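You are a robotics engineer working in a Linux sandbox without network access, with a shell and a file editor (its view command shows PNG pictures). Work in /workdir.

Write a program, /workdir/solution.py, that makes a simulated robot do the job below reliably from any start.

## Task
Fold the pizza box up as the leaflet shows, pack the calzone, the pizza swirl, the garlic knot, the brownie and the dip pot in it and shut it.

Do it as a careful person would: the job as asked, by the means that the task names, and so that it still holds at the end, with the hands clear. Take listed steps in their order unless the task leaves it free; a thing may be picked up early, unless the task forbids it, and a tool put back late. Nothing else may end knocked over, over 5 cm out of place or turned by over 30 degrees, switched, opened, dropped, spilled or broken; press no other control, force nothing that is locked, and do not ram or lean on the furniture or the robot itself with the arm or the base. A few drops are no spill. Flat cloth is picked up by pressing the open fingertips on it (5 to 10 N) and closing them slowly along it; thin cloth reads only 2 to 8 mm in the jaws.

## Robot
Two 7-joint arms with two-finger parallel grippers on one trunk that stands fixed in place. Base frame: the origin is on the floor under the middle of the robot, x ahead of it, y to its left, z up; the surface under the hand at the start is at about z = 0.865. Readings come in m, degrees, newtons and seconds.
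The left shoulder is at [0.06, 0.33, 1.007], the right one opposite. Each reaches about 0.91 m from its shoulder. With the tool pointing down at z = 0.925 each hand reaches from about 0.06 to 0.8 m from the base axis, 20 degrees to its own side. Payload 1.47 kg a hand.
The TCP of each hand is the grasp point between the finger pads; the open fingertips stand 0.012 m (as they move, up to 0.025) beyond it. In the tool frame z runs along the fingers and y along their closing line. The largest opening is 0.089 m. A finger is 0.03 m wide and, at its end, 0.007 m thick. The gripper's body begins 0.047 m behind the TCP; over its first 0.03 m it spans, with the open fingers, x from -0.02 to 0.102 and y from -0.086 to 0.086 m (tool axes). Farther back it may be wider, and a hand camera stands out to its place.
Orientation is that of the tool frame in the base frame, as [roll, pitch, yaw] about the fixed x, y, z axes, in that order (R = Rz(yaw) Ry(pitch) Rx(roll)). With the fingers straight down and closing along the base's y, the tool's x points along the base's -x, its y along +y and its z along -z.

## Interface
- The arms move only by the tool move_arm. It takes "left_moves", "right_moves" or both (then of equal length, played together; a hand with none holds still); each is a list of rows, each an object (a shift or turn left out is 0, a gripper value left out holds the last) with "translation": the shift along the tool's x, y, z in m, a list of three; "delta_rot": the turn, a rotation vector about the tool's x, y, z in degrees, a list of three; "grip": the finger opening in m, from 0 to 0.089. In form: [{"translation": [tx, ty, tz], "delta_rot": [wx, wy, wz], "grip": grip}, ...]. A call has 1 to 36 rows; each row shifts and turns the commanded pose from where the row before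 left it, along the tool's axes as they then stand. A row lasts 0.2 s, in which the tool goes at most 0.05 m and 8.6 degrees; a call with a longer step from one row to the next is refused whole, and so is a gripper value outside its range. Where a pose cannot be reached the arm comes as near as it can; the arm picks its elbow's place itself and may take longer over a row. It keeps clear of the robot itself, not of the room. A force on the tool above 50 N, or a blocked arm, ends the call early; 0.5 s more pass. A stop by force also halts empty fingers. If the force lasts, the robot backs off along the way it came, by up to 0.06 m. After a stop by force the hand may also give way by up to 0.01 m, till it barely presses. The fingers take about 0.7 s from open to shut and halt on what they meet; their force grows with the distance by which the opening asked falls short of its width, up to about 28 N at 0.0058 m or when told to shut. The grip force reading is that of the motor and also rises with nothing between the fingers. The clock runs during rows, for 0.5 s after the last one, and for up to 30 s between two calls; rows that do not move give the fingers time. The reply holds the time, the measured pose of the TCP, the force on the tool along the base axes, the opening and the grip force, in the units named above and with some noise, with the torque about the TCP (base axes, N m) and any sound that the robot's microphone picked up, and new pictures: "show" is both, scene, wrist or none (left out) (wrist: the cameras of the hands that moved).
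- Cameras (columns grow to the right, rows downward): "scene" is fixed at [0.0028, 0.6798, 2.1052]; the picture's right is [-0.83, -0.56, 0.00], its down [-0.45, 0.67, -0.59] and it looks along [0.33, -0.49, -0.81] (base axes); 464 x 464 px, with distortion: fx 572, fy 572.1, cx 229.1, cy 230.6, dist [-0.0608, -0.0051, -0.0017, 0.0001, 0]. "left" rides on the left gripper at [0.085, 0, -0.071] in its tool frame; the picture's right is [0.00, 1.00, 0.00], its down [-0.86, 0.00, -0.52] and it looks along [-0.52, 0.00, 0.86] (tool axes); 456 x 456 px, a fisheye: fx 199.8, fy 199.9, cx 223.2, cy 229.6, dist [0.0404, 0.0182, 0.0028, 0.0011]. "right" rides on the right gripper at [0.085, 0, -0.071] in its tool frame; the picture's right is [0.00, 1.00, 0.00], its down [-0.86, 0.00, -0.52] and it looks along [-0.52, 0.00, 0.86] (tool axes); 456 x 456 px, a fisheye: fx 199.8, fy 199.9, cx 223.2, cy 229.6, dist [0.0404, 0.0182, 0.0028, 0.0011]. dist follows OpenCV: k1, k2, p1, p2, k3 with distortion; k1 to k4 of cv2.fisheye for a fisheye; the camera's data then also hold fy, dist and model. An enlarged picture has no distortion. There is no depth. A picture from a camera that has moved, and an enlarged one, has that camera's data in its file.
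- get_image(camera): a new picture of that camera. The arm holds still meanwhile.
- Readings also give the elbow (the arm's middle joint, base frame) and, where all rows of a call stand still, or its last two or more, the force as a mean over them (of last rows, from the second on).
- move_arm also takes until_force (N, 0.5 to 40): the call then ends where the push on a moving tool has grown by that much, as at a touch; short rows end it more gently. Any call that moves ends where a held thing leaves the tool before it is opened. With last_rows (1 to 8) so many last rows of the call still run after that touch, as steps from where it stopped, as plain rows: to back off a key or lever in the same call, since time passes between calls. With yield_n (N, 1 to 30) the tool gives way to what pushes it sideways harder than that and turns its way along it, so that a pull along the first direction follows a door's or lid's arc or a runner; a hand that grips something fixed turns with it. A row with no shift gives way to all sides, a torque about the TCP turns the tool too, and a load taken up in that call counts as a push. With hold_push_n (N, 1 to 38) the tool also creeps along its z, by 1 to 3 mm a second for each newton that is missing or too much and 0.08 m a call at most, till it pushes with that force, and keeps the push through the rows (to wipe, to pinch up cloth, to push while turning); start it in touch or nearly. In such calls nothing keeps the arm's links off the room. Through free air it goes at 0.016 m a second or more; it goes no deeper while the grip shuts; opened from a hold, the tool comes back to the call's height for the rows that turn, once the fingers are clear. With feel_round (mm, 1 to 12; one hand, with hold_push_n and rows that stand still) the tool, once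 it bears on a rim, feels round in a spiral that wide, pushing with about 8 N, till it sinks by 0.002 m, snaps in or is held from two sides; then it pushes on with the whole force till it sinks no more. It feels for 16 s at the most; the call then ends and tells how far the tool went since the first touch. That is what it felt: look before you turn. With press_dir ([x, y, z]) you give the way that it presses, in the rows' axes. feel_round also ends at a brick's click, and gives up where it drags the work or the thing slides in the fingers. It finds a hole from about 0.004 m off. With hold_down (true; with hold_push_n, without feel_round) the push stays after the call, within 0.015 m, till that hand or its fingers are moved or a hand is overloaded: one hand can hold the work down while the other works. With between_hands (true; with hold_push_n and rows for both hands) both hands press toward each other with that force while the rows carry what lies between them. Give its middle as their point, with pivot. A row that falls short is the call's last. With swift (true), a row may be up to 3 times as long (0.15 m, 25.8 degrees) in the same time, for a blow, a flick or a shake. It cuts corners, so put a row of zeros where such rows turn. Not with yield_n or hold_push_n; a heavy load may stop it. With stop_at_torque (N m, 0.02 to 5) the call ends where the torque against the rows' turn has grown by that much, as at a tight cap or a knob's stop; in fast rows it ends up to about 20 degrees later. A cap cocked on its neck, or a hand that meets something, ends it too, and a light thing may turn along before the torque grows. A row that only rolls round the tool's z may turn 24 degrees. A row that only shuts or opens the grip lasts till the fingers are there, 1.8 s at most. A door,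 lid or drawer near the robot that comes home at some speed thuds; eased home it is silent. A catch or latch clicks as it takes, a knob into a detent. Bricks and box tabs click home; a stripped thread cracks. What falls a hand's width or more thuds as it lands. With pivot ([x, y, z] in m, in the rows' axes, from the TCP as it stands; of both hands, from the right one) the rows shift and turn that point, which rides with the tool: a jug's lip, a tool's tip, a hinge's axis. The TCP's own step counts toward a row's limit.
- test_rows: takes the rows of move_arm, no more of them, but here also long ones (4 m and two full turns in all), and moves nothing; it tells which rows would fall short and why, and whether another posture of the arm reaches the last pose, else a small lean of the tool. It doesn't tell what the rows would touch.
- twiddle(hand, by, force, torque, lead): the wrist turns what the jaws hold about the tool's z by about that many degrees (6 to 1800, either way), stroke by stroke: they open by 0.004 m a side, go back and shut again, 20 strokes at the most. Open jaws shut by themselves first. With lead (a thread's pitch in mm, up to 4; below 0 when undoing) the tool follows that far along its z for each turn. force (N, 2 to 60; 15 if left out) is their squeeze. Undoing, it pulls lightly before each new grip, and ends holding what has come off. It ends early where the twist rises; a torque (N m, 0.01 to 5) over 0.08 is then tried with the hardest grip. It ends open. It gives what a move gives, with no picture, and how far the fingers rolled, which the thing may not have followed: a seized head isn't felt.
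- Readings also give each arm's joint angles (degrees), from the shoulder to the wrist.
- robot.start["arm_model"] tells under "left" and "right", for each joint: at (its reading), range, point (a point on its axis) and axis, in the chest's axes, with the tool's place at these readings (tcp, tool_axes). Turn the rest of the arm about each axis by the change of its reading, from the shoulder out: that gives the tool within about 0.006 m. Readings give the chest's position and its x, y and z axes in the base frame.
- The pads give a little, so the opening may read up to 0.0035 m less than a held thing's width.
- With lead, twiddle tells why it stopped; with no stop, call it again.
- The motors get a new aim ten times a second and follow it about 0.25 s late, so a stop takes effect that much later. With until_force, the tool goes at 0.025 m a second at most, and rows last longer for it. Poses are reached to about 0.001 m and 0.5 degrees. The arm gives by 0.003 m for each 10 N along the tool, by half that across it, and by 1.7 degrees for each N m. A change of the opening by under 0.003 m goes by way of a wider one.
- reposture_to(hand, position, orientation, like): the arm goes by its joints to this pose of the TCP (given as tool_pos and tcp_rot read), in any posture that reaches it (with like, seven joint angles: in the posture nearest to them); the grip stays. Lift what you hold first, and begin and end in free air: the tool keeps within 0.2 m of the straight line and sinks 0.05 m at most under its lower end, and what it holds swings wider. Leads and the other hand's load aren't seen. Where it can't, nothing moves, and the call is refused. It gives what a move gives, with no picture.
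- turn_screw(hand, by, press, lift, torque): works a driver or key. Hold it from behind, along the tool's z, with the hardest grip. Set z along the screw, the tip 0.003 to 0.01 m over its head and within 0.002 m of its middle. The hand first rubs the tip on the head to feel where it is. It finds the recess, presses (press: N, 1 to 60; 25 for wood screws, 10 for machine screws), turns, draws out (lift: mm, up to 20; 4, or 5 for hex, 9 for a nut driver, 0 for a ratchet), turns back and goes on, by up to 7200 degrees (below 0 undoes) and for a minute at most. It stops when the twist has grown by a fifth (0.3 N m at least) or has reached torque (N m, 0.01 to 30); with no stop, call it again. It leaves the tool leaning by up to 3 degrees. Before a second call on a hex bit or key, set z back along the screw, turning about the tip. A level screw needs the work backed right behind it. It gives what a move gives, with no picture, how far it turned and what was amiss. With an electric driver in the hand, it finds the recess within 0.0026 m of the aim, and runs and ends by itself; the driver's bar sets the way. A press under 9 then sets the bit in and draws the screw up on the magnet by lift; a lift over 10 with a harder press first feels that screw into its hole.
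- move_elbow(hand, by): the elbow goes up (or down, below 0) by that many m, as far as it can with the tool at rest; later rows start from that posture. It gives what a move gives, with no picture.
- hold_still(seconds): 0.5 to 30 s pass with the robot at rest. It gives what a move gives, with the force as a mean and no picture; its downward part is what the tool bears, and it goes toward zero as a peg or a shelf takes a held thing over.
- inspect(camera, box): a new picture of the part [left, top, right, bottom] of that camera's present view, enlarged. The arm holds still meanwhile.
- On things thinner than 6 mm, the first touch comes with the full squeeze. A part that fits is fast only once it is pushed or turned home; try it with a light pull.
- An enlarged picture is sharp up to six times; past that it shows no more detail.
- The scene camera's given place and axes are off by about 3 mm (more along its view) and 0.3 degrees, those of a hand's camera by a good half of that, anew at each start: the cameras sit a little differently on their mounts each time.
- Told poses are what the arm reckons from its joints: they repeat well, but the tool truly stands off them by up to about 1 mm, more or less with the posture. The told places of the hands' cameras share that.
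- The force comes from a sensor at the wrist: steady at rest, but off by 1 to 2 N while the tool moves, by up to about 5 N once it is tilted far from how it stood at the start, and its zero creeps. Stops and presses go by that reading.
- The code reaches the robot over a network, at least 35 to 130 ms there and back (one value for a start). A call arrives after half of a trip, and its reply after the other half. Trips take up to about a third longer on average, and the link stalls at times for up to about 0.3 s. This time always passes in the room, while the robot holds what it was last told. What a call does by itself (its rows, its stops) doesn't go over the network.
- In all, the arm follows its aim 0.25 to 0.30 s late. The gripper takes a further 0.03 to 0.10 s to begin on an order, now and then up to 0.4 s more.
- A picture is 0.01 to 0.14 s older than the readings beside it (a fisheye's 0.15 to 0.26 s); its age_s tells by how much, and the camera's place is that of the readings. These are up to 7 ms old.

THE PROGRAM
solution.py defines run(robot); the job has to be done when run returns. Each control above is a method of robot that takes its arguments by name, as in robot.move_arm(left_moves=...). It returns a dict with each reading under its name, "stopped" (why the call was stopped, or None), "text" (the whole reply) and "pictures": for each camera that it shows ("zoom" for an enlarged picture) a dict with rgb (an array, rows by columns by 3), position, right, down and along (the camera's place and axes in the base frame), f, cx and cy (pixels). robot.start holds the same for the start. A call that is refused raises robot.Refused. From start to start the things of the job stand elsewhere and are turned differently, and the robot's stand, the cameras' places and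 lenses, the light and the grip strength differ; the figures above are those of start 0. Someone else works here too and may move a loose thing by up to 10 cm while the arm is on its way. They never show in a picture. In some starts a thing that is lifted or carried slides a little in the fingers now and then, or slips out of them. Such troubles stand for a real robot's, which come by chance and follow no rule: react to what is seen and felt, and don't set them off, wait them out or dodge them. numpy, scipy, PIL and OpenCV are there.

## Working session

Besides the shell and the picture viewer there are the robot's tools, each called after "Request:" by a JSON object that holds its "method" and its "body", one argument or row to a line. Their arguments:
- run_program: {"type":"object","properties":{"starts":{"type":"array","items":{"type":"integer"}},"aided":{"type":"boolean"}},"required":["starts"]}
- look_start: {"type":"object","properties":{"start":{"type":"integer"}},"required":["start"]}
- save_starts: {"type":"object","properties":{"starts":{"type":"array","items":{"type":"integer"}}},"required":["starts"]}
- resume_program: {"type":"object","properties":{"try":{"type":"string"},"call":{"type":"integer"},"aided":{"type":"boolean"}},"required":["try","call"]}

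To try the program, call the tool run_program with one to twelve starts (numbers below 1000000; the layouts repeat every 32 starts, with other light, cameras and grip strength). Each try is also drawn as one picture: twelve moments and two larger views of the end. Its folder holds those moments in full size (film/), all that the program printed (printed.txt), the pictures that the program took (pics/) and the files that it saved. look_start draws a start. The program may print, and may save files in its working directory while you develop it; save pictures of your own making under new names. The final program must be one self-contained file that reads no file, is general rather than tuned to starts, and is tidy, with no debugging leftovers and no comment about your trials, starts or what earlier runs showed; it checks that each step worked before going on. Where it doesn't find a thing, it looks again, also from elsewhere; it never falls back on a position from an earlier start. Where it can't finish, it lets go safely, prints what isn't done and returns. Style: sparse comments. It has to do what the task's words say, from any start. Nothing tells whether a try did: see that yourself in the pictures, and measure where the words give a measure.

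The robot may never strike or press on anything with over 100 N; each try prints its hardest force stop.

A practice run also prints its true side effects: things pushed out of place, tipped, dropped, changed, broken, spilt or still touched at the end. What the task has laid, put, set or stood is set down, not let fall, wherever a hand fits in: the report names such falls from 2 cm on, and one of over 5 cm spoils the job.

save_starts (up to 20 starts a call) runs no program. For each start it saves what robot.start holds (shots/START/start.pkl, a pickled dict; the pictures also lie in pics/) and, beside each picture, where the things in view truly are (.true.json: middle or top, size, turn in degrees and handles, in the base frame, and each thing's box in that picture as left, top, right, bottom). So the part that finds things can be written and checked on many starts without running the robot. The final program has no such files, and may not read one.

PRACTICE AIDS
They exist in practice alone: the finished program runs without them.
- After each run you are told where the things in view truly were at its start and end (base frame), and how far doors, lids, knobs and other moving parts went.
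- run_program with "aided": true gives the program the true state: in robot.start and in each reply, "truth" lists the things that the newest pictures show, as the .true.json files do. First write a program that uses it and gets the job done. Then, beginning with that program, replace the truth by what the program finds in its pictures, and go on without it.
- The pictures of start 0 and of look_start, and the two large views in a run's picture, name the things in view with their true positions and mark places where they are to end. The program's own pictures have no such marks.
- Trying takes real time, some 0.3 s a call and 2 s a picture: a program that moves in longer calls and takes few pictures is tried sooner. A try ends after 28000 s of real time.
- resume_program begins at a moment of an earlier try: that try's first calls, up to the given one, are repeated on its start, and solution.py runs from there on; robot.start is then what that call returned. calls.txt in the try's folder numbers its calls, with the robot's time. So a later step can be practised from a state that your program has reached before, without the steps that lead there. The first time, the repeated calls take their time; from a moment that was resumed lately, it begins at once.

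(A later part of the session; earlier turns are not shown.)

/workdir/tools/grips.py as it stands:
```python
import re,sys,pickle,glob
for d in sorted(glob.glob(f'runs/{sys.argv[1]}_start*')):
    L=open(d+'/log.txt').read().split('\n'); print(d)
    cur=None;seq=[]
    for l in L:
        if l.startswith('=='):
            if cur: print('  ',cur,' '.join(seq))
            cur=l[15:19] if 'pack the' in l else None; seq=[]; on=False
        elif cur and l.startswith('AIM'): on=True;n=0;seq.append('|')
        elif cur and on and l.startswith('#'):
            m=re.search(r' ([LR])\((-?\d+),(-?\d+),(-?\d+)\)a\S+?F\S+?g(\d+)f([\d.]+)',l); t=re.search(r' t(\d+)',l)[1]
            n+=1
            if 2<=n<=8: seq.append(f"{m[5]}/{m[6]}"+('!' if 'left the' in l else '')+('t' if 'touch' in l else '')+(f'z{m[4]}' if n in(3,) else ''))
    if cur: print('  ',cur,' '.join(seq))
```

```bash
cd /workdir && cat src/c_vision.py src/c_wfood.py; cat mk; cat dev/hook.py; cat rs2
```

```text
# ---------------------------------------------------------------- pictures

def tones_of(rgb):
    """Brightness, warmth and greenness."""
    r, g, b = np.log(rgb).transpose(2, 0, 1)
    return np.dstack([(r + g + b) / 3, 3 * (r - b), 3 * (g - (r + b) / 2)])


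class View:
    """A picture, its camera, and the hands that may stand in the way."""

    def __init__(self, picture, hands=(), white=None):
        self.cam, self.hands, self.blurs = picture, hands, {}
        self.mount(np.zeros(6), np.eye(3))
        self.rgb = np.asarray(picture['rgb'], np.float32)
        self.tones = tones_of(self.rgb + 8)
        # The gripper's white body, low in a hand camera's picture, shows the colour cast.
        self.white = np.median(self.tones[375:430, 170:280], (0, 1)) if white is None else white
        self.tones -= self.white

    def mount(self, error, tool):
        """Correct the told place of the camera by a shift and a turn, both in the tool's axes."""
        turn = Rotation.from_rotvec(tool @ np.radians(error[3:])).as_matrix()
        self.eye = vec(*self.cam['position']) * 1000 + tool @ error[:3]
        self.axes = np.array([self.cam[k] for k in ('right', 'down', 'along')], float) @ turn.T

    def project(self, points):
        c = self.cam
        x, y, z = np.moveaxis((points - self.eye) @ self.axes.T, -1, 0)
        if c.get('model') == 'fisheye':
            r = np.hypot(x, y) + 1e-9
            t = np.arctan2(r, z)
            scale = t * np.polyval([*c['dist'][::-1], 1], t * t) / r
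        else:
            scale = 1 / np.maximum(z, 1e-3)
        return np.stack([c['f'] * x * scale + c['cx'], c.get('fy', c['f']) * y * scale + c['cy']], -1) - .5

    def pixels_per_mm(self, point):
        return self.cam['f'] / np.linalg.norm(point - self.eye)

    def sees(self, points):
        uv, (h, w) = self.project(points), self.rgb.shape[:2]
        free = (uv > 3).all(-1) & (uv < (w - 4, h - 4)).all(-1)
        if self.cam.get('model') == 'fisheye':
            free &= np.linalg.norm(uv - (self.cam['cx'], self.cam['cy']), axis=-1) < .49 * w
        for tcp, R, gap in self.hands:
            a, b = (self.eye - tcp) @ R, (points - tcp) @ R
            for low, high in hand_boxes(gap):
                if not ((a > low) & (a < high)).all():
                    t0, t1 = (low - a) / (b - a + 1e-9), (high - a) / (b - a + 1e-9)
                    enter, leave = np.minimum(t0, t1).max(-1), np.maximum(t0, t1).min(-1)
                    free &= ~((enter < leave) & (leave > 0) & (enter < 1))
        return free

    def sample(self, image, uv):
        flat = uv.reshape(-1, 2).astype(np.float32)
        grid, depth = np.resize(flat, (len(flat) // 1024 + 1, 1024, 2)), image.shape[2]
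        got = cv2.remap(image, grid, None, cv2.INTER_LINEAR, borderMode=cv2.BORDER_REPLICATE)
        return got.reshape(-1, depth)[:len(flat)].reshape(*uv.shape[:-1], depth)

    def blurred(self, sigma):
        key = round(sigma, 1)
        if key not in self.blurs:
            self.blurs[key] = cv2.GaussianBlur(self.tones, (0, 0), key)
        return self.blurs[key]

    def match(self, pieces, reach):
        """How much pieces (..., n, 3) look like edges of card, from the tones reach mm to either side."""
        px = max(.7, reach * self.pixels_per_mm(pieces.reshape(-1, 3).mean(0)))
        uv, image = self.project(pieces), self.blurred(.6 * px)
        side = unit(uv[..., -1:, :] - uv[..., :1, :])[..., ::-1] * (px, -px)
        a, b = self.sample(image, uv + side).mean(-2), self.sample(image, uv - side).mean(-2)
        step = ((a - b) ** 2).sum(-1)
        return step / (step + .1 ** 2) * np.maximum(card_like(a), card_like(b))

    def clear_tones(self):
        """The tones without the lens's haze, which the black fingers show; shade then leaves a colour as it is."""
        light = cv2.GaussianBlur(self.rgb ** 2.2, (0, 0), .8)
        haze = .72 * np.percentile(light[80:376, 80:376], 2, (0, 1)).astype(np.float32)
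        return tones_of(np.maximum(light - haze, 200) ** (1 / 2.2)) - self.white.astype(np.float32)

    def plan(self, tones, z, x0, x1, y0, y1, step):
        """The tones on a level grid (rows along x), with the grid and what of it is seen."""
        gx, gy = np.meshgrid(np.arange(x0, x1, step), np.arange(y0, y1, step), indexing='ij')
        grid = np.dstack([gx, gy, np.full_like(gx, z)])
        return self.sample(tones, self.project(grid)), grid, self.sees(grid)


def hand_boxes(gap):
    """A hand's rough shape, as boxes in its tool frame."""
    inner, tip = gap / 2, fingertip(gap)
    boxes = [((-22, -56, -140), (35, 56, -47)), ((-58, -48, -330), (48, 48, -85)), ((70, -22, -110), (115, 22, -74))]
    for s in (1, -1):
        for y0, y1, z0, z1 in ((inner - 1, inner + 15, tip - 45, tip + 2), (inner, max(54, inner + 32), -50, tip - 42)):
            boxes.append(((-17, min(s * y0, s * y1), z0), (17, max(s * y0, s * y1), z1)))
    return np.array(boxes, float)


def fingertip(gap):
    """How far the fingertips stand beyond the TCP."""
    return np.sqrt(55 ** 2 - (gap / 2 - 9) ** 2) - 30


def card_like(tones):
    return np.exp(-((tones[..., 1] - .14) / .3) ** 2) * np.clip(2 * tones[..., 0] + 2.6, 0, 1)


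def pose_scores(views, angles, pose, trials, reach):
    total, count = np.zeros(len(trials)), 0
    for view in views:
        pieces, _ = visible_edges(angles, to_local(pose, view.eye))
        pieces = pieces[view.sees(to_world(pose, pieces[:, 2]))]
        if reach > 3:
            pieces = pieces[:, ::4]
        for i in range(0, len(trials) * bool(len(pieces)), 2000):
            x, y, yaw = trials[i:i + 2000].T[..., None, None]
            px, py, pz = np.moveaxis(pieces, -1, 0)
            moved = np.stack([x + px * cos(yaw) - py * sin(yaw), y + px * sin(yaw) + py * cos(yaw),
                              TABLE + pz + 0 * x], -1)
            total[i:i + 2000] += view.match(moved, reach).sum(1)
        count += len(pieces)
    return total / max(count, 1)


def fit_pose(views, angles, pose, span=12, turn=4):
    """The pose within span and turn of the given one whose edges match best, and how well they do."""
    step = min(span / 4, 8)
    while True:
        shifts, turns = np.arange(-span, span + .01, step), np.arange(-turn, turn + .01, min(step / 3, turn))
        trials = pose + np.stack(np.meshgrid(shifts, shifts, turns), -1).reshape(-1, 3)
        scores = pose_scores(views, angles, pose, trials, max(step, 1))
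        pose = trials[scores.argmax()]
        if step < .5:
            return pose, scores.max()
        span, turn, step = 1.5 * step, step / 2, step / 2


def fit_hinge(views, angles, pose, name, low, high):
    """The angle at which the edges of a panel, and of those that it carries, match best."""
    names = [name, *CARRIES.get(name, ())]

    def score(angle):
        found = []
        for view in views:
            pieces = to_world(pose, visible_edges({**angles, name: angle}, to_local(pose, view.eye), names)[0])
            pieces = pieces[view.sees(pieces[:, 2])]
            if len(pieces):
                found += list(view.match(pieces, 1))
        return sum(found) / (len(found) + 3)

    best = max(np.arange(low, high + 1, 2.), key=score)
    return max(best + np.arange(-1.5, 2, .5), key=score)


def edge_marks(view, pose):
    """Where the flat blank's upper outline really runs in a picture: points, their pixels, and the normals there."""
    pieces, out = visible_edges({}, to_local(pose, view.eye))
    keep = (pieces[:, 2, 2] > 2) & view.sees(to_world(pose, pieces[:, 2]))
    keep &= ~covered(fold({}), vec(0, 0, 900), pieces[:, 2] * (1, 1, 0) + 6 * out)
    pieces, out = pieces[keep], out[keep]
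    uv = view.project(to_world(pose, pieces))
    normal = unit(uv[:, -1] - uv[:, 0])[:, ::-1] * (1, -1)
    normal *= np.sign(((view.project(to_world(pose, pieces[:, 2] + out)) - uv[:, 2]) * normal).sum(1))[:, None]
    shifts = np.arange(-3.5, 3.6, .1)
    profile = view.sample(view.blurred(.7), uv[:, None] + shifts[:, None, None] * normal[:, None, None])[..., 0].mean(2)
    drop = profile[:, :-14] - profile[:, 14:]
    clear = drop.max(1) > .04
    return pieces[clear, 2], (uv[:, 2] + shifts[7 + drop.argmax(1), None] * normal)[clear], normal[clear]


def calibrate(shots):
    """Each hand camera's mounting error, from pictures (hand, view, tool axes, rough pose) of the blank at rest."""
    marks = [edge_marks(view, pose) for _, view, _, pose in shots]
    spread = np.tile([1.6, 1.6, 2.2, .17, .17, .17], 2)

    def misses(x):
        errors, out = {LEFT: x[3:9], RIGHT: x[9:]}, [x[3:] / spread]
        for (hand, view, tool, _), (points, uv, normal) in zip(shots, marks):
            view.mount(errors[hand], tool)
            out.append(((view.project(to_world(x[:3], points)) - uv) * normal).sum(1))
        return np.concatenate(out)

    x = least_squares(misses, np.r_[shots[-1][3], np.zeros(12)], loss='soft_l1', f_scale=.6, x_scale='jac').x
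    return x[:3], {LEFT: x[3:9], RIGHT: x[9:]}


def find_lane(views, pose):
    """The table's front and right edges, and points (x, y) of the other things on it."""
    step, window = 2, (pose[0] - 330, pose[0] + 260, pose[1] - 400, pose[1] + 480)
    total, weight = 0, 0
    for view in views:
        tones, grid, seen = view.plan(np.dstack([view.tones[..., 1], view.clear_tones()[..., 1]]), TABLE, *window, step)
        share = (seen / np.linalg.norm(grid - view.eye, axis=-1) ** 6)[..., None]
        total, weight = total + tones * share, weight + share
    warm, clear_warm = cv2.split(cv2.GaussianBlur((total / (weight + 1e-30)).astype(np.float32), (0, 0), 1.2))
    wood = cv2.morphologyEx((warm > .29).astype(np.uint8), cv2.MORPH_OPEN, np.ones((5, 5)))
    count, labels, stats, _ = cv2.connectedComponentsWithStats(wood)
    table = np.isin(labels, 1 + np.flatnonzero(stats[1:, cv2.CC_STAT_AREA] * step ** 2 > 3000))
    rows, columns = np.flatnonzero(table.sum(1) * step > 120), np.flatnonzero(table.sum(0) * step > 80)
    if not len(rows) or not len(columns):
        return None
    front, right = grid[rows[0], 0, 0], grid[0, columns[0], 1]
    things = table & (clear_warm > .95) & (grid[..., 0] < front + 480)
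    return front, right, grid[cv2.morphologyEx(things.astype(np.uint8), cv2.MORPH_OPEN, np.ones((4, 4))) > 0][:, :2]

# ---------------------------------------------------------------- the food

Food = namedtuple('Food', 'length width height shape tone spread squeeze')
FOODS = {
    'calzone': Food(64, 40, 15, 2.6, (-.6, 2.3, .29, .02), (.9, .65, .17, .07), 3),
    'pizza swirl': Food(48, 48, 16, 2, (-.55, 2.8, .07, .085), (.8, 1.2, .48, .135), 4.3),
    'garlic knot': Food(43, 43, 14, 2, (-.5, 1.48, .32, .03), (2, .7, .16, .05), 3.7),
    'brownie': Food(42, 42, 19, 8, (-1.1, .76, -.27, .02), (.75, .8, .14, .15), 3.5),
    'dip pot': Food(47, 47, 22, 2, (-.6, .1, 1.25, .1), (1, .6, .75, .5), 3.5),
}
Sighting = namedtuple('Sighting', 'point yaw match')


def beyond_outline(food, yaw, dx, dy):
    """About how far points lie outside a food's outline, and past which of its four sides."""
    u, v = (dx * cos(yaw) + dy * sin(yaw)) / food.length, (dy * cos(yaw) - dx * sin(yaw)) / food.width
    out = ((np.abs(u) ** food.shape + np.abs(v) ** food.shape) ** (1 / food.shape) - .5) * food.width
    return out, 2 * (u > v) + (u > -v)


def outline_score(like, food, yaw, step):
    """How well each place fits a food: alike inside its outline, and less so past each side."""
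    ticks = np.arange(-int(44 / step), int(44 / step) + 1) * step
    out, sides = beyond_outline(food, yaw, ticks[:, None], ticks)
    slope = -out * np.exp(-(out / 3.5) ** 2)
    score = cv2.filter2D(like, -1, (out < -2) / (out < -2).sum())
    for side in range(4):
        inner, outer = np.maximum(slope, 0) * (sides == side), np.maximum(-slope, 0) * (sides == side)
        drop = np.maximum(cv2.filter2D(like, -1, inner / inner.sum() - outer / outer.sum()), 0)
        score *= (drop / (drop + .15)) ** .25
    return score


def fit_outline(like, grid, food, middle, yaws):
    """The middle and yaw, near a rough middle, that part the food best from what is round it."""
    near = np.linalg.norm(grid - middle, axis=-1) < food.length / 2 + 22
    like, (dx, dy, _) = like[near], (grid[near] - middle).T

    def contrast(x, y, yaw):
        out = beyond_outline(food, yaw, dx - x, dy - y)[0]
        inside = np.clip(.5 - out / 3, 0, 1)
        ring = np.clip(.5 - (out - 8) / 3, 0, 1) - inside
        return like @ (inside / inside.sum() - ring / ring.sum())

    best = max(((0, 0, yaw) for yaw in yaws), key=lambda p: contrast(*p))
    for size in (2, 2, 1, 1, .5):
        steps = np.stack(np.meshgrid(*[(0, -size, size)] * 3), -1).reshape(-1, 3) * (1, 1, 3)
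        best = max(best + steps, key=lambda p: contrast(*p))
    return middle + (*best[:2], 0), best[2]


def food_features(tones, step):
    tones = cv2.GaussianBlur(tones, (0, 0), 1 / step)
    green = cv2.GaussianBlur(tones[..., 2], (0, 0), 2.5 / step)
    speckle = np.sqrt(cv2.GaussianBlur((tones[..., 2] - green) ** 2, (0, 0), 3 / step))
    return np.dstack([tones[..., :2], green, speckle])


def find_food(view, window, support, known=(), step=1.5):
    """name: sighting, for each food that shows in the window (x0, x1, y0, y1) if it lies at that height.

    Less evidence will do for a food where it is known to have been.
    """
    tones, grid, seen = view.plan(view.clear_tones(), TABLE + support + 17, *window, step)
    features = food_features(tones, step)
    fits = {}
    for name, food in FOODS.items():
        like = seen / (1 + (((features - food.tone) / food.spread) ** 2).sum(-1) ** 2)
        yaws = range(0, 180 if food.length > food.width else 90 if food.shape > 2 else 1, 15)
        score = np.max([outline_score(like.astype(np.float32), food, yaw, step) for yaw in yaws], 0)
        if name in known:
            score[np.linalg.norm(grid - known[name].point, axis=-1) < 25] *= 1.25
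        fits[name] = score, like, yaws
    found, free = {}, seen.copy()
    while fits:
        name = max(fits, key=lambda n: (fits[n][0] * free).max())
        score, like, yaws = fits.pop(name)
        best = np.unravel_index((score * free).argmax(), free.shape)
        if (score * free)[best] < .42:
            break
        middle, yaw = fit_outline(like, grid, FOODS[name], grid[best], yaws)
        found[name] = Sighting(at_height(view.eye, middle, support + FOODS[name].height), yaw, score[best])
        free &= np.linalg.norm(grid - middle, axis=-1) > 36
    return found


def at_height(eye, point, z):
    """Where the line of sight through a point is z above the table."""
    return eye + (point - eye) * (TABLE + z - eye[2]) / (point[2] - eye[2])


def crossing(eye_a, point_a, eye_b, point_b):
    """The point of the first line of sight that is nearest to the second, and how far the two miss each other."""
    a, b = np.linalg.lstsq(np.c_[point_a - eye_a, eye_b - point_b], eye_b - eye_a, rcond=None)[0]
    on_a, on_b = eye_a + a * (point_a - eye_a), eye_b + b * (point_b - eye_b)
    return on_a, np.linalg.norm(on_a - on_b)

#!/bin/bash
# ./mk 'devrun(robot,...)'  -> dev solution ; ./mk final -> final solution
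cd /workdir
if [ "$1" = final ]; then cat src/[a-z]_*.py > solution.py; else
cat src/[a-y]_*.py dev/hook.py > solution.py
if [ -f "$1" ]; then cat "$1" >> solution.py; else printf 'def run(robot):\n    %s\n' "$1" >> solution.py; fi; fi
python3 -m py_compile solution.py

# ---- dev only
import pickle,builtins
def print(*a): builtins.print(*a,file=open('log.txt','a'))
np.set_printoptions(precision=1, suppress=True, linewidth=200)
SHORT={'left side':'Ls','right side':'Rs','left front ear':'LF','right front ear':'RF','left back ear':'LB','right back ear':'RB','front':'fw','rim':'wt','inner':'iw','back':'bw','lid':'lid','left wing':'Lw','right wing':'Rw','flap':'fl'}
LONG={'front':'front wall','rim':'wall top','inner':'inner wall','back':'back wall','left wing':'left lid wing','right wing':'right lid wing','flap':'lid flap'}
MODEL={'left': {'at': [64.8, -42.75, -35.4, 123.09, -23.25, 93.62, -144.33], 'point': [[0.06, 0.33, 0.0], [0.06, 0.33, 0.0], [-0.0247, 0.51, 0.2152], [0.0162, 0.4945, 0.2442], [0.308, 0.3224, 0.3368], [0.308, 0.3224, 0.3368], [0.3697, 0.2781, 0.2397]], 'axis': [[0.0, 0.0, -1.0], [0.9048, 0.4258, 0.0], [0.289, -0.6142, -0.7343], [0.5564, 0.732, -0.3932], [-0.8105, 0.5824, -0.0627], [0.5835, 0.8121, 0.0008], [-0.0001, -0.0009, 1.0]], 'tcp': [0.3697, 0.2783, 0.0899]}, 'right': {'at': [36.71, -7.2, 3.68, 98.06, 0.45, 89.27, -139.69], 'point': [[0.06, -0.33, 0.0], [0.06, -0.33, 0.0], [0.0306, -0.352, 0.2907], [0.0702, -0.3182, 0.2973], [0.3317, -0.0952, 0.3695], [0.3317, -0.0952, 0.3695], [0.3894, -0.0461, 0.2723]], 'axis': [[0.0, 0.0, 1.0], [-0.5978, 0.8016, 0.0], [-0.1005, -0.0749, 0.9921], [-0.6476, 0.7619, -0.008], [0.762, 0.6474, -0.0152], [-0.6475, 0.762, -0.0002], [-0.0017, -0.0018, -1.0]], 'tcp': [0.3892, -0.0464, 0.1225]}}
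def I(v): return '('+','.join(str(int(round(x))) for x in v)+')'
def links(r,h):
    m=MODEL[h]; R,t=np.eye(3),np.zeros(3); P=[];ax=[]
    for at,q,p,a in zip(m['at'],r[h+'_joint angles'],m['point'],m['axis']):
        p=np.array(p); P.append(R@p+t); ax.append(R@a); Q=rot(a,q-at); t=R@(p-Q@p)+t; R=R@Q
    tcp=R@np.array(m['tcp'])+t
    pts=np.array([P[1],P[2],P[3],P[4]+ax[4]*.30,P[4],P[6]+ax[6]*.097,tcp+ax[6]*.07])*1000+vec(0,0,1007)
    return np.concatenate([np.linspace(a,b,12) for a,b in zip(pts,pts[1:])])
def extra(r):
    return ' | '.join(l for l in r['text'].split('\n') if l and not l.startswith(('left_','right_','chest','time_s','left joints allow','right joints allow','hardest press','stops so far')))
class Spy:
    "wraps the robot: logs each call with the truth"
    def __init__(s,robot):
        s.r=robot; s.start=robot.start; s.Refused=robot.Refused; s.T={}; s.fresh=set(); s.n=0; s.job=None; s.note(robot.start); s.dump=[]
    def note(s,r):
        if r.get('truth'): s.T.update({t['name']:t for t in r['truth']}); s.fresh={t['name'] for t in r['truth']}
    def angles(s,fresh=False):
        k={n:'pizza box '+LONG.get(n,n) for n in SHORT}
        return {n:s.T[v].get('now',0) for n,v in k.items() if v in (s.fresh if fresh else s.T)}
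    def pose(s):
        if 'pizza box' not in s.T: return None
        t=s.T['pizza box']; return vec(t['centre'][0]*1000,t['centre'][1]*1000,(t['yaw']+180)%180-90)
    def state(s):
        o=[f'{SHORT[n]}{a:.0f}' for n,a in s.angles(True).items() if abs(a)>.9]
        if 'pizza box' in s.fresh:
            t=s.T['pizza box']; o.append('box'+I(s.pose()-s.job.arms.frame)+(f"t{t['tilt']}" if t['tilt'] else ''))
        if getattr(s,'item',None) in s.fresh:
            t=s.T[s.item]; o.append(s.item[:3]+I(to_local(s.job.arms.frame,vec(*t['centre'])*1000))+(f"t{t['tilt']}" if t['tilt'] else ''))
        o=[x for x in o if not re.fullmatch(r'(Ls|Rs|LF|RF|LB|RB|fw|wt|iw|Lw|Rw)(8[5-9]|9[0-7])',x)]
        return ' '.join(o if not getattr(s,'item',None) else o[-2:])
    def __getattr__(s,name):
        def call(**kw):
            r=getattr(s.r,name)(**kw); s.n+=1; s.note(r)
            if name in('move_arm','move_elbow','reposture_to','hold_still'):
                a=s.job.arms; a.now=r; o=''; s.dump.append({k:v for k,v in r.items() if k.startswith(('left_','right_','time'))}); pickle.dump(s.dump,open('joints.pkl','wb'))
                for h in ARM:
                    if ARM[h]+'_moves' in kw or name!='move_arm':
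                        F=a.read(h,'force')@rot(Z,a.frame[2]); at=attitude_of(a.tool(h)[1],h)
                        o+=f" {ARM[h][0].upper()}{I(a.tip(h))}a{I(at)}F{I(F)}g{a.gap(h):.0f}"+(f"f{a.read(h,'finger_force'):.1f}" if getattr(s,"item",None) else "")
                A,B=links(r,'left'),links(r,'right'); d=np.linalg.norm(A[:,None]-B,axis=2); i,j=np.unravel_index(d.argmin(),d.shape)
                w=B[:,1].min()-getattr(s.job,'right_edge',-999)+170
                odd=extra(r).replace('; the commanded pose is now the measured one','')
                if 'as much as was asked' in odd: odd='touch '+odd.split('stopped in')[0]
                print(f"#{s.n} t{r['time_s']:.0f}{o} {s.state()}"+(f' d{d.min():.0f}({i//12}{j//12})' if d.min()<150 else '')+(f' wall{w:.0f}' if w<110 else '')+(' !! '+odd[:250] if odd else '')+(' REPOSTURE '+I(kw['like'])+I(r[kw['hand']+'_joint angles']) if name=='reposture_to' else ''))
            return r
        return call
_look=Job.look
def look(self,*a,**k):
    spy=self.robot; before=(self.arms.frame.copy(),dict(self.angles))
    try: m=_look(self,*a,**k)
    finally:
        pickle.dump(dict(pics=[v.cam for v in self.views],hands=[v.hands for v in self.views],white=self.white,mounts=self.mounts,before=before,hinges=a,frame=self.arms.frame,angles=self.angles,tpose=spy.pose(),tangles=spy.angles(),T=spy.T),open(f'look{spy.n:03d}.pkl','wb'))
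    T=spy.angles(); tp=spy.pose()
    print(f'LOOK {spy.n} {self.arms.frame} m{m:.2f} err',None if tp is None else self.arms.frame-tp,' '.join(f"{SHORT[n]}{self.angles[n]:.0f}/{T.get(n,np.nan):.0f}" for n,*_ in a))
    return m
Job.look=look
_spy=Job.spy
def spy_(self,hand,*a,**k):
    v,F=_spy(self,hand,*a,**k); T=self.robot.T
    pickle.dump(dict(pic=v.cam,hands=v.hands,white=v.white,mount=self.mounts[hand],hand=hand,T=T,a=a,k=k,frame=self.arms.frame,angles=self.angles),open(f'spy{self.robot.n:03d}.pkl','wb'))
    print('SPY',self.robot.n,*[f"{n[:3]}{f.match:.2f}"+(I(f.point[:2]-vec(*T[n]['centre'][:2])*1000) if n in T else '') for n,f in F.items()])
    return v,F
Job.spy=spy_
_aim=Job.aim_at
def aim_(self,hand,name):
    r=_aim(self,hand,name); print('AIM',r); return r
Job.aim_at=aim_
_fp=fit_pose
def fit_pose(views,angles,pose,span=12,turn=4):
    r=_fp(views,angles,pose,span,turn)
    if len(views)==1 and angles: print('GLANCE',span,r[0]-pose,f'{r[1]:.2f}')
    return r
def save(job): print('STATE',job.robot.n,repr({k:(v.round(2).tolist() if isinstance(v,np.ndarray) else {a:np.round(b,3).tolist() for a,b in v.items()} if isinstance(v,dict) else float(v)) for k,v in dict(frame=job.arms.frame,angles=job.angles,white=job.white,mounts=job.mounts,front_edge=job.front_edge,right_edge=job.right_edge,things=np.array([[x,job.things[np.abs(job.things[:,0]-x)<=5,1].min()] for x in np.arange(200,1000,10) if (np.abs(job.things[:,0]-x)<=5).any()])).items()}))
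def devrun(*a,**k):
    try: return devrun0(*a,**k)
    except Exception as e:
        import traceback; print('EXC',traceback.format_exc()[-900:])
def devrun0(robot,first=0,last=99,state=None,tries=3):
    spy=Spy(robot); job=spy.job=Job(spy)
    if state:
        job.arms.frame=vec(*state.pop('frame')); job.angles=state.pop('angles')
        if 'lane_end' in state: l=state.pop('lane_end'); state['things']=[[x,l] for x in range(200,1000,10)]
        for k,v in state.items(): setattr(job,k,{a:np.array(b) for a,b in v.items()} if isinstance(v,dict) else np.array(v) if isinstance(v,list) else v)
        job.arms.elbow_room=max(115,-185-job.right_edge)
    else:
        job.survey(); print('survey',job.arms.frame,spy.pose(),{k:v.round(2).tolist() for k,v in job.mounts.items()},job.front_edge,job.right_edge,job.things[:,1].min())
    for i,(name,step) in enumerate(job.steps()):
        if not first<=i<=last: continue
        save(job)
        spy.item=name[9:] if name.startswith('pack') else None
        def logged():
            print('==',i,name); ok=step()
            if not ok: print('   CHECK FAILED')
            return ok
        if not job.attempt(logged,tries) and not spy.item: return job
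    save(job); print('END',{n:(I(to_local(spy.pose(),vec(*spy.T[n]['centre'])*1000)),spy.T[n]['tilt']) for n in FOODS if n in spy.T},{SHORT[k]:round(v) for k,v in spy.angles().items()})
    return job
#!/bin/bash
# ./rs2 "run_start STATEcall time first last extra_angles [frame]" ... : one dev solution for several resumes, chosen by robot time
python3 - "$@" <<'P'
import sys
o='def run(robot):\n    C=[\n'
for a in sys.argv[1:]:
    d,call,t,first,last,ang,*fr=a.split('|')
    S=[l for l in open(f'/workdir/runs/{d}/log.txt') if l.startswith(f'STATE {call} ')][-1].split(' ',2)[2].strip()
    o+=f'({t},{first},{last},{S},{ang},{fr[0] if fr else None}),\n'
o+="""]
    t,first,last,S,ang,fr=min(C,key=lambda c:abs(c[0]-robot.start['time_s'])); S['angles'].update(ang)
    if fr: S['frame']=fr
    devrun(robot,first,last,S)
"""
open('/tmp/rs2.py','w').write(o)
P
/workdir/mk /tmp/rs2.py
```

```bash
cd /workdir && grep -n "STATE\|==\|CHECK" runs/060_start76/log.txt | cut -c1-60 | tail -40; ./st 060_start76 13 70 200
```

```text
54:STATE 51 {'frame': [498.62, -332.56, -2.75], 'angles': {'
55:== 4 turn the right ears in
68:STATE 64 {'frame': [497.75, -332.13, -2.87], 'angles': {'
69:== 5 bring the front wall to the table's edge
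76:STATE 71 {'frame': [435.44, -269.38, 0.0], 'angles': {'ri
77:== 6 square the sides
82:STATE 76 {'frame': [435.38, -268.94, 0.29], 'angles': {'r
83:== 7 roll the front wall over
97:STATE 90 {'frame': [436.25, -268.94, 0.29], 'angles': {'r
98:== 8 crease the right wing
110:   CHECK FAILED
111:== 8 crease the right wing
123:STATE 114 {'frame': [436.69, -268.44, 0.0], 'angles': {'
124:== 9 crease the left wing
136:STATE 126 {'frame': [438.44, -264.94, -1.75], 'angles': 
137:== 10 slide the box onto the table
144:STATE 133 {'frame': [495.16, -248.81, -0.58], 'angles': 
145:== 11 raise the lid and turn its flap in
160:STATE 148 {'frame': [498.72, -248.81, -0.85], 'angles': 
161:== 12 pack the calzone
188:STATE 173 {'frame': [498.72, -248.81, -0.85], 'angles': 
189:== 13 pack the pizza swirl
211:   CHECK FAILED
212:== 13 pack the pizza swirl
227:   CHECK FAILED
228:== 13 pack the pizza swirl
239:   CHECK FAILED
240:STATE 215 {'frame': [498.72, -248.81, -0.85], 'angles': 
241:== 14 pack the garlic knot
263:STATE 235 {'frame': [498.72, -248.81, -0.85], 'angles': 
264:== 15 pack the brownie
287:STATE 256 {'frame': [498.72, -248.81, -0.85], 'angles': 
288:== 16 pack the dip pot
310:STATE 276 {'frame': [498.72, -248.81, -0.85], 'angles': 
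311:== 17 see that all the food is in
330:   CHECK FAILED
331:== 17 see that all the food is in
349:   CHECK FAILED
350:== 17 see that all the food is in
368:   CHECK FAILED
== 13 pack the pizza swirl
#174 t480 L(-60,501,221)a(179,0,0)F(0,0,0)g60f0.0 box(0,0,0) piz(79,182,21)
#175 t481 R(-71,0,124)a(-181,0,0)F(0,0,0)g80f0.0 box(0,0,0) piz(79,182,21)
#176 t484 R(-9,167,104)a(-166,0,0)F(0,0,0)g78f0.0 box(0,0,0) piz(79,182,21)
SPY 177 dip1.04(0,-1) bro0.92(0,0) gar0.91(0,1) piz0.89(1,0)
#178 t487 R(80,182,72)a(-181,0,0)F(0,0,0)g78f0.0 box(0,0,0) piz(79,182,21)
SPY 179 piz0.86(4,0) gar0.80(4,2)
AIM (array([ 80.1, 182.2,   7.7]), (np.int64(-180), 0, 0))
#180 t488 R(79,182,39)a(-181,0,0)F(0,0,0)g60f0.1 box(0,0,0) piz(79,182,21)
#181 t490 R(80,182,11)a(-181,0,0)F(0,0,1)g60f0.1 box(0,0,0) piz(79,182,21)
#182 t492 R(80,182,11)a(-181,0,0)F(0,0,2)g44f1.5 box(0,0,0) piz(80,183,21)
#183 t493 L(-60,501,221)a(179,0,0)F(0,0,0)g60f0.0 R(80,182,11)a(-181,0,0)F(0,0,2)g44f1.4 box(0,0,0) piz(80,183,21)
#184 t494 L(-60,501,221)a(179,0,0)F(0,0,0)g60f0.1 R(80,182,11)a(-181,0,0)F(0,0,2)g44f1.2 box(0,0,0) piz(80,183,21)
#185 t496 R(79,182,21)a(-181,0,0)F(0,0,0)g44f1.6 box(0,0,0) piz(79,183,31)
#186 t497 R(74,135,43)a(-181,0,0)F(0,0,0)g44f0.1 box(0,-1,0) piz(89,111,11)t176
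#187 t498 L(-60,501,221)a(179,0,0)F(0,0,0)g60f0.1 R(74,135,44)a(-181,0,0)F(0,0,0)g44f0.0 box(0,-1,0) piz(87,118,9)t180
#188 t499 L(-60,501,221)a(179,0,0)F(0,0,0)g60f0.0 R(74,135,44)a(-181,0,0)F(0,0,0)g44f0.1 box(0,-1,0) piz(87,118,9)t180
#189 t500 R(74,135,44)a(-181,0,0)F(0,0,0)g44f0.1 box(0,-1,0) piz(87,118,9)t180 !! stopped in row 1 (right hand): the held thing left the tool
#190 t502 R(75,135,76)a(-181,0,0)F(0,0,0)g54f0.1 box(0,-1,0) piz(87,118,9)t180
#191 t504 R(-70,0,125)a(-181,0,0)F(0,0,0)g80f0.0 box(0,-1,0) piz(87,118,9)t180
GLANCE 6 [0.  0.8 0.1] 0.54
SPY 193 cal0.97(2,0)
   CHECK FAILED
== 13 pack the pizza swirl
#194 t507 R(-9,-235,200)a(-181,0,0)F(0,0,0)g60f0.0 box(0,-1,0) piz(87,118,9)t180
#195 t509 L(-67,283,185)a(179,0,0)F(0,0,0)g80f0.1 box(0,-1,0) piz(87,118,9)t180
SPY 196 dip1.04(-1,-2) bro0.96(2,0) gar0.95(-1,1) cal0.68(2,17) piz0.51(-5,9)
#197 t512 L(-60,436,219)a(179,0,0)F(0,0,0)g60f0.1 box(0,-1,0) piz(87,118,9)t180
#198 t513 R(-9,-235,199)a(-181,0,0)F(0,0,0)g60f0.0 box(0,-1,0) piz(87,118,9)t180
#199 t515 L(-60,436,219)a(179,0,0)F(0,0,0)g60f0.1 R(-9,-235,199)a(-181,0,0)F(0,0,0)g60f0.1 box(0,-1,0) piz(87,118,9)t180 REPOSTURE (-20,-5,0,103,0,82,-19)(-17,-5,-3,103,0,82,-19)
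#200 t517 R(39,54,105)a(-121,0,0)F(0,0,0)g78f0.0 box(0,-1,0) piz(87,118,9)t180
SPY 201 cal0.85(10,13) gar0.84(0,1) piz0.64(-1,2) bro0.54(1,-15)
#202 t519 R(86,120,72)a(-136,0,0)F(0,0,0)g78f0.0 box(0,-1,0) piz(87,118,9)t180
SPY 203 piz0.58(7,5) cal0.53(18,18)
AIM (array([ 85.9, 119. ,  -3.1]), (np.int64(-135), 0, 0))
#204 t521 R(86,119,33)a(-136,0,0)F(0,0,0)g60f0.0 box(0,-1,0) piz(87,118,9)t180
#205 t523 R(86,119,11)a(-136,0,0)F(0,0,1)g60f0.1 box(0,-1,0) piz(87,118,9)t180 !! touch 
#206 t524 R(85,119,74)a(-136,0,0)F(0,0,0)g60f0.0 box(0,-1,0) piz(87,118,9)t180
   CHECK FAILED
== 13 pack the pizza swirl
#207 t525 R(86,119,125)a(-136,0,0)F(0,0,0)g60f0.1 box(0,-1,0) piz(87,118,9)t180
#208 t526 L(-60,436,220)a(179,0,0)F(0,0,0)g60f0.0 R(86,119,125)a(-136,0,0)F(0,0,0)g60f0.0 box(0,-1,0) piz(87,118,9)t180 REPOSTURE (21,17,0,88,0,75,-23)(20,17,0,88,0,75,-23)
#209 t528 R(20,81,104)a(-151,0,0)F(0,0,0)g78f0.0 box(0,-1,0) piz(87,118,9)t180
SPY 210 bro0.93(2,-2) gar0.89(0,0) cal0.64(11,13) dip0.63(0,-5) piz0.62(0,0)
#211 t529 R(87,119,73)a(-136,0,0)F(0,0,1)g78f0.2 box(0,-1,0) piz(87,118,9)t180
SPY 212 cal0.73(22,17) piz0.57(8,6)
AIM (array([ 85.3, 117.9,  -6.5]), (np.int64(-135), 0, 0))
#213 t531 R(86,118,31)a(-136,0,0)F(0,0,1)g60f0.1 box(0,-1,0) piz(87,118,9)t180
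#214 t533 R(85,118,11)a(-136,0,0)F(-1,0,1)g60f0.2 box(0,-1,0) piz(87,118,9)t180 !! touch 
#215 t535 R(85,118,74)a(-136,0,0)F(0,0,0)g60f0.1 box(0,-1,0) piz(87,118,9)t180
   CHECK FAILED
== 14 pack the garlic knot
#216 t536 R(85,117,124)a(-136,0,0)F(0,0,0)g60f0.1 box(0,-1,0) gar(0,161,23)
#217 t538 R(-86,160,103)a(-181,0,0)F(0,0,0)g72f0.0 box(0,-1,0) gar(0,161,23)
SPY 218 bro0.91(1,-1) gar0.87(0,1) cal0.87(2,9) dip0.81(-3,-2)
#219 t541 R(-1,162,72)a(-181,0,0)F(0,0,0)g72f0.0 box(0,-1,0) gar(0,161,23)
SPY 220 gar0.89(1,1) piz0.62(4,5) bro0.56(21,7)
AIM (array([ -0.2, 161.9,  10.2]), (np.int64(-180), 0, 0))
#221 t542 R(0,162,43)a(-181,0,0)F(0,0,0)g56f0.1 box(0,-1,0) gar(0,161,23)
#222 t544 R(-1,162,14)a(-181,0,0)F(0,0,0)g56f0.1 box(0,-1,0) gar(0,161,23)
#223 t546 R(0,162,14)a(-181,0,0)F(0,0,2)g38f1.7 box(0,-1,0) gar(0,163,23)
#224 t548 L(-60,436,220)a(179,0,0)F(0,0,0)g60f0.1 R(-1,162,14)a(-181,0,0)F(0,0,1)g38f1.9 box(0,-1,0) gar(0,163,23)
#225 t549 L(-60,436,220)a(179,0,0)F(0,0,0)g60f0.1 R(-1,162,14)a(-181,0,0)F(0,0,1)g38f1.4 box(0,-1,0) gar(0,163,23)
#226 t550 R(0,162,23)a(-181,0,0)F(0,0,0)g38f2.0 box(0,-1,0) gar(0,163,32)
#227 t551 R(-7,135,44)a(-181,0,0)F(0,0,0)g38f1.2 box(0,-1,0) gar(-7,136,53)
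GLANCE 6 [-0.4 -1.5  0. ] 0.57
#229 t554 R(-45,-36,58)a(-181,0,0)F(0,0,0)g38f1.8 box(0,-1,0) gar(-44,-36,67)
#230 t555 R(-45,-36,33)a(-181,0,0)F(0,0,0)g38f1.7 box(0,-1,0) gar(-44,-36,41)
#231 t557 R(-45,-36,6)a(-181,0,0)F(0,0,0)g38f1.4 box(0,-1,0) gar(-44,-35,15)
#232 t560 R(-45,-36,78)a(-181,0,0)F(0,0,0)g50f0.0 box(0,-1,0) gar(-44,-35,14)
```

```bash
cd /workdir && ls runs/060_start76 | head -80; python3 tools/grips.py 060 | tail -70
```

```text
calls.txt
film
film.png
joints.pkl
log.txt
look007.pkl
look019.pkl
look026.pkl
look038.pkl
look051.pkl
look064.pkl
look071.pkl
look076.pkl
look090.pkl
look102.pkl
look114.pkl
look126.pkl
look133.pkl
look148.pkl
pics
printed.txt
solution.py
spy151.pkl
spy156.pkl
spy158.pkl
spy173.pkl
spy177.pkl
spy179.pkl
spy193.pkl
spy196.pkl
spy201.pkl
spy203.pkl
spy210.pkl
spy212.pkl
spy218.pkl
spy220.pkl
spy235.pkl
spy239.pkl
spy241.pkl
spy256.pkl
spy259.pkl
spy261.pkl
spy276.pkl
spy280.pkl
spy283.pkl
spy288.pkl
spy290.pkl
spy297.pkl
spy300.pkl
spy304.pkl
spy306.pkl
spy313.pkl
spy316.pkl
spy320.pkl
spy322.pkl
runs/060_start46
   calz | 53/0.0 38/2.7z12 38/2.7 38/2.0 38/1.8 38/1.7 38/1.7
   pizz | 61/0.1 44/1.7z13 60/0.1 60/0.0 44/1.4 44/1.7 44/1.5
   garl | 56/0.0 40/1.2z14 40/1.1 40/0.7 40/1.2 40/1.0 40/0.5
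   brow | 55/0.0 39/1.6!z14 39/1.4 39/1.1 39/1.5 39/0.9 39/1.9
   dip  | 60/0.0 47/8.0z15 47/8.3 47/8.0 47/7.8 47/8.1 47/8.2
runs/060_start49
   calz | 53/0.1t 38/1.6z16 38/1.7 38/1.0 38/1.0 38/1.4 38/1.1
   pizz | 61/0.2 44/1.2z12 60/0.0 60/0.0 60/0.1 60/0.0 44/1.0
   garl | 56/0.1 40/1.4!z15 40/1.7 40/1.5 40/1.4 40/0.7 40/2.1
   brow | 55/0.0 39/1.9z16 39/1.1 39/1.7 39/1.2 39/0.9 39/1.1
   dip  | 60/0.0 46/5.3z14 46/5.3 46/5.5 46/4.6 46/5.1 46/5.0
runs/060_start53
   calz | 52/0.1t 38/2.2z14 38/1.2 38/2.4 38/1.4 38/1.9 38/1.8
   pizz | 61/0.0t 61/0.0z76
   pizz | 62/0.2t 44/1.5z16 60/0.1 60/0.0 44/0.7 60/0.0 44/1.4
   garl | 56/0.0 40/1.3!z16 40/0.5 40/0.7 40/1.2 40/1.2 40/0.9
   brow | 55/0.0 38/2.2z16 38/2.9 38/2.4 38/1.7 38/1.7 38/1.8
   dip  | 60/0.1 46/6.6z14 46/6.9 46/6.5 46/6.5 46/6.2 46/6.2
runs/060_start57
   calz | 53/0.0t 37/1.6z16 37/1.7 37/1.1 37/1.8 37/1.3 37/1.9
   pizz | 61/0.0 44/1.3z15 60/0.0 60/0.0 44/1.2 44/1.4 44/1.5
   garl | 56/0.0 40/0.9z16 40/1.5 40/1.2 40/1.3 40/0.7 40/1.0
   brow | 55/0.0 39/1.4!z14 39/1.1 39/0.6 39/0.7 39/1.2 39/0.8
   dip  | 60/0.0t 46/5.9z16 46/7.0 46/6.7 46/6.2 46/6.3 46/6.2
runs/060_start58
   calz | 53/0.1t 38/1.7z16 37/1.6 37/1.4 38/1.9 38/1.1 38/1.5
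   pizz | 61/0.0 44/1.8z13 60/0.0 60/0.1 44/1.1 44/1.0 44/0.9
   garl | 56/0.0 38/13.9z15 40/0.9 40/1.0 40/0.6 40/1.3 40/1.0!
   brow | 54/0.1 39/1.6z14 39/1.6 39/1.6 39/1.5 39/1.3 39/1.1
   dip  | 60/0.1 46/7.7z14 46/8.0 46/8.1 46/8.0 46/8.1 46/8.7
runs/060_start61
   calz | 53/0.5t 38/1.3z16 38/1.6 38/1.5 38/1.8 37/2.7 37/1.7
   pizz | 61/0.1 44/1.3z13 60/0.0 60/0.0 44/1.3 44/1.1 44/0.6
   garl | 56/0.1 41/0.1!z16 40/2.1 40/1.6 40/0.6 40/1.1 40/1.2
   brow | 54/0.1 38/1.4z19 38/1.4 38/1.4 38/1.3 38/1.6 38/1.3
   dip  | 60/0.1 46/7.8z15 46/8.3 46/8.3 46/7.9 46/8.5 46/7.6
runs/060_start62
   calz | 53/0.4t 38/2.0z16 38/2.0 38/2.1 38/1.6 37/0.0! 37/0.1
   calz | 53/0.1t 38/2.1z15 38/1.9 38/1.7 38/1.8 38/1.7 38/1.5
   pizz | 61/0.0 44/1.0!z12 60/0.0 60/0.0 44/1.8! 44/1.6 44/1.1
   garl | 56/0.0 38/18.3z17 60/0.1 60/0.0 60/0.2 60/0.1 40/0.4!
   brow | 54/0.0 39/1.6z15 39/1.0 39/1.2 39/0.8 39/1.7 39/1.0
   dip  | 60/0.1 46/7.4z15 46/7.4 46/7.4 46/6.9 46/7.7 46/7.1
runs/060_start63
   calz | 53/0.0t 38/1.6z16 38/1.5 38/1.7 38/1.5 38/1.6 38/2.1
   pizz | 60/0.2 44/1.7z13 44/1.1 44/1.2 44/1.0 44/0.6 44/1.0
   garl | 56/0.1 40/2.1z13 40/0.7 40/1.6 40/1.6 40/0.9 40/1.4
   brow | 55/0.0 39/1.4z16 39/1.7 39/1.5 39/0.9 39/1.9 39/1.5
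   dip  | 60/0.0 46/5.2z13 46/5.2 46/4.5 46/4.7 46/4.6 46/4.8
runs/060_start64
   calz | 53/0.0t 38/1.7z16 38/2.2 38/1.2 38/1.0 38/1.5 38/1.6
   pizz | 61/0.4t 44/1.4z16 44/1.1 44/1.9 44/0.8 44/1.0 44/1.5
   garl | 56/0.0 40/1.8z13 40/1.0 40/0.9 40/0.6 40/1.0 40/0.9
   brow | 54/0.1 39/1.1z14 39/1.6 39/1.8 39/1.4 39/1.0 39/0.6
   dip  | 60/0.2t 46/5.9z16 46/6.1 46/5.6 46/6.2 46/5.8 46/6.1
runs/060_start67
   calz | 53/0.0t 38/2.0z15 38/1.8 38/1.8 38/1.4 38/1.6 38/1.2
   pizz | 61/1.0t 44/1.3z16 60/0.1 60/0.0 44/1.6 44/1.4 44/0.8
   garl | 56/0.0 40/1.2z15 40/1.2 40/1.2 40/1.3! 40/1.0 40/0.9
   brow | 55/0.0 39/1.2z16 39/1.5 39/1.3 39/1.6 39/1.5 39/1.2
   dip  | 60/0.0 46/4.9z15 46/5.2 46/5.5 46/4.7 46/5.1 46/5.0
runs/060_start76
   calz | 53/0.0t 37/2.0z15 60/0.0 60/0.0 37/2.5 37/2.3 37/1.9
   pizz | 60/0.1 44/1.5z11 60/0.0 60/0.1 44/1.6 44/0.1 60/0.1
   pizz | 60/0.1t 60/0.0z74
   pizz | 60/0.2t 60/0.1z74
   garl | 56/0.1 38/1.7z14 60/0.1 60/0.1 38/2.0 38/1.2 38/1.8
   brow | 55/0.1 39/1.5z16 60/0.1 60/0.1 39/1.4 39/1.0 39/1.3
   dip  | 60/0.0 46/10.2z15 60/0.0 60/0.0 46/10.3 46/10.4 46/10.3
```

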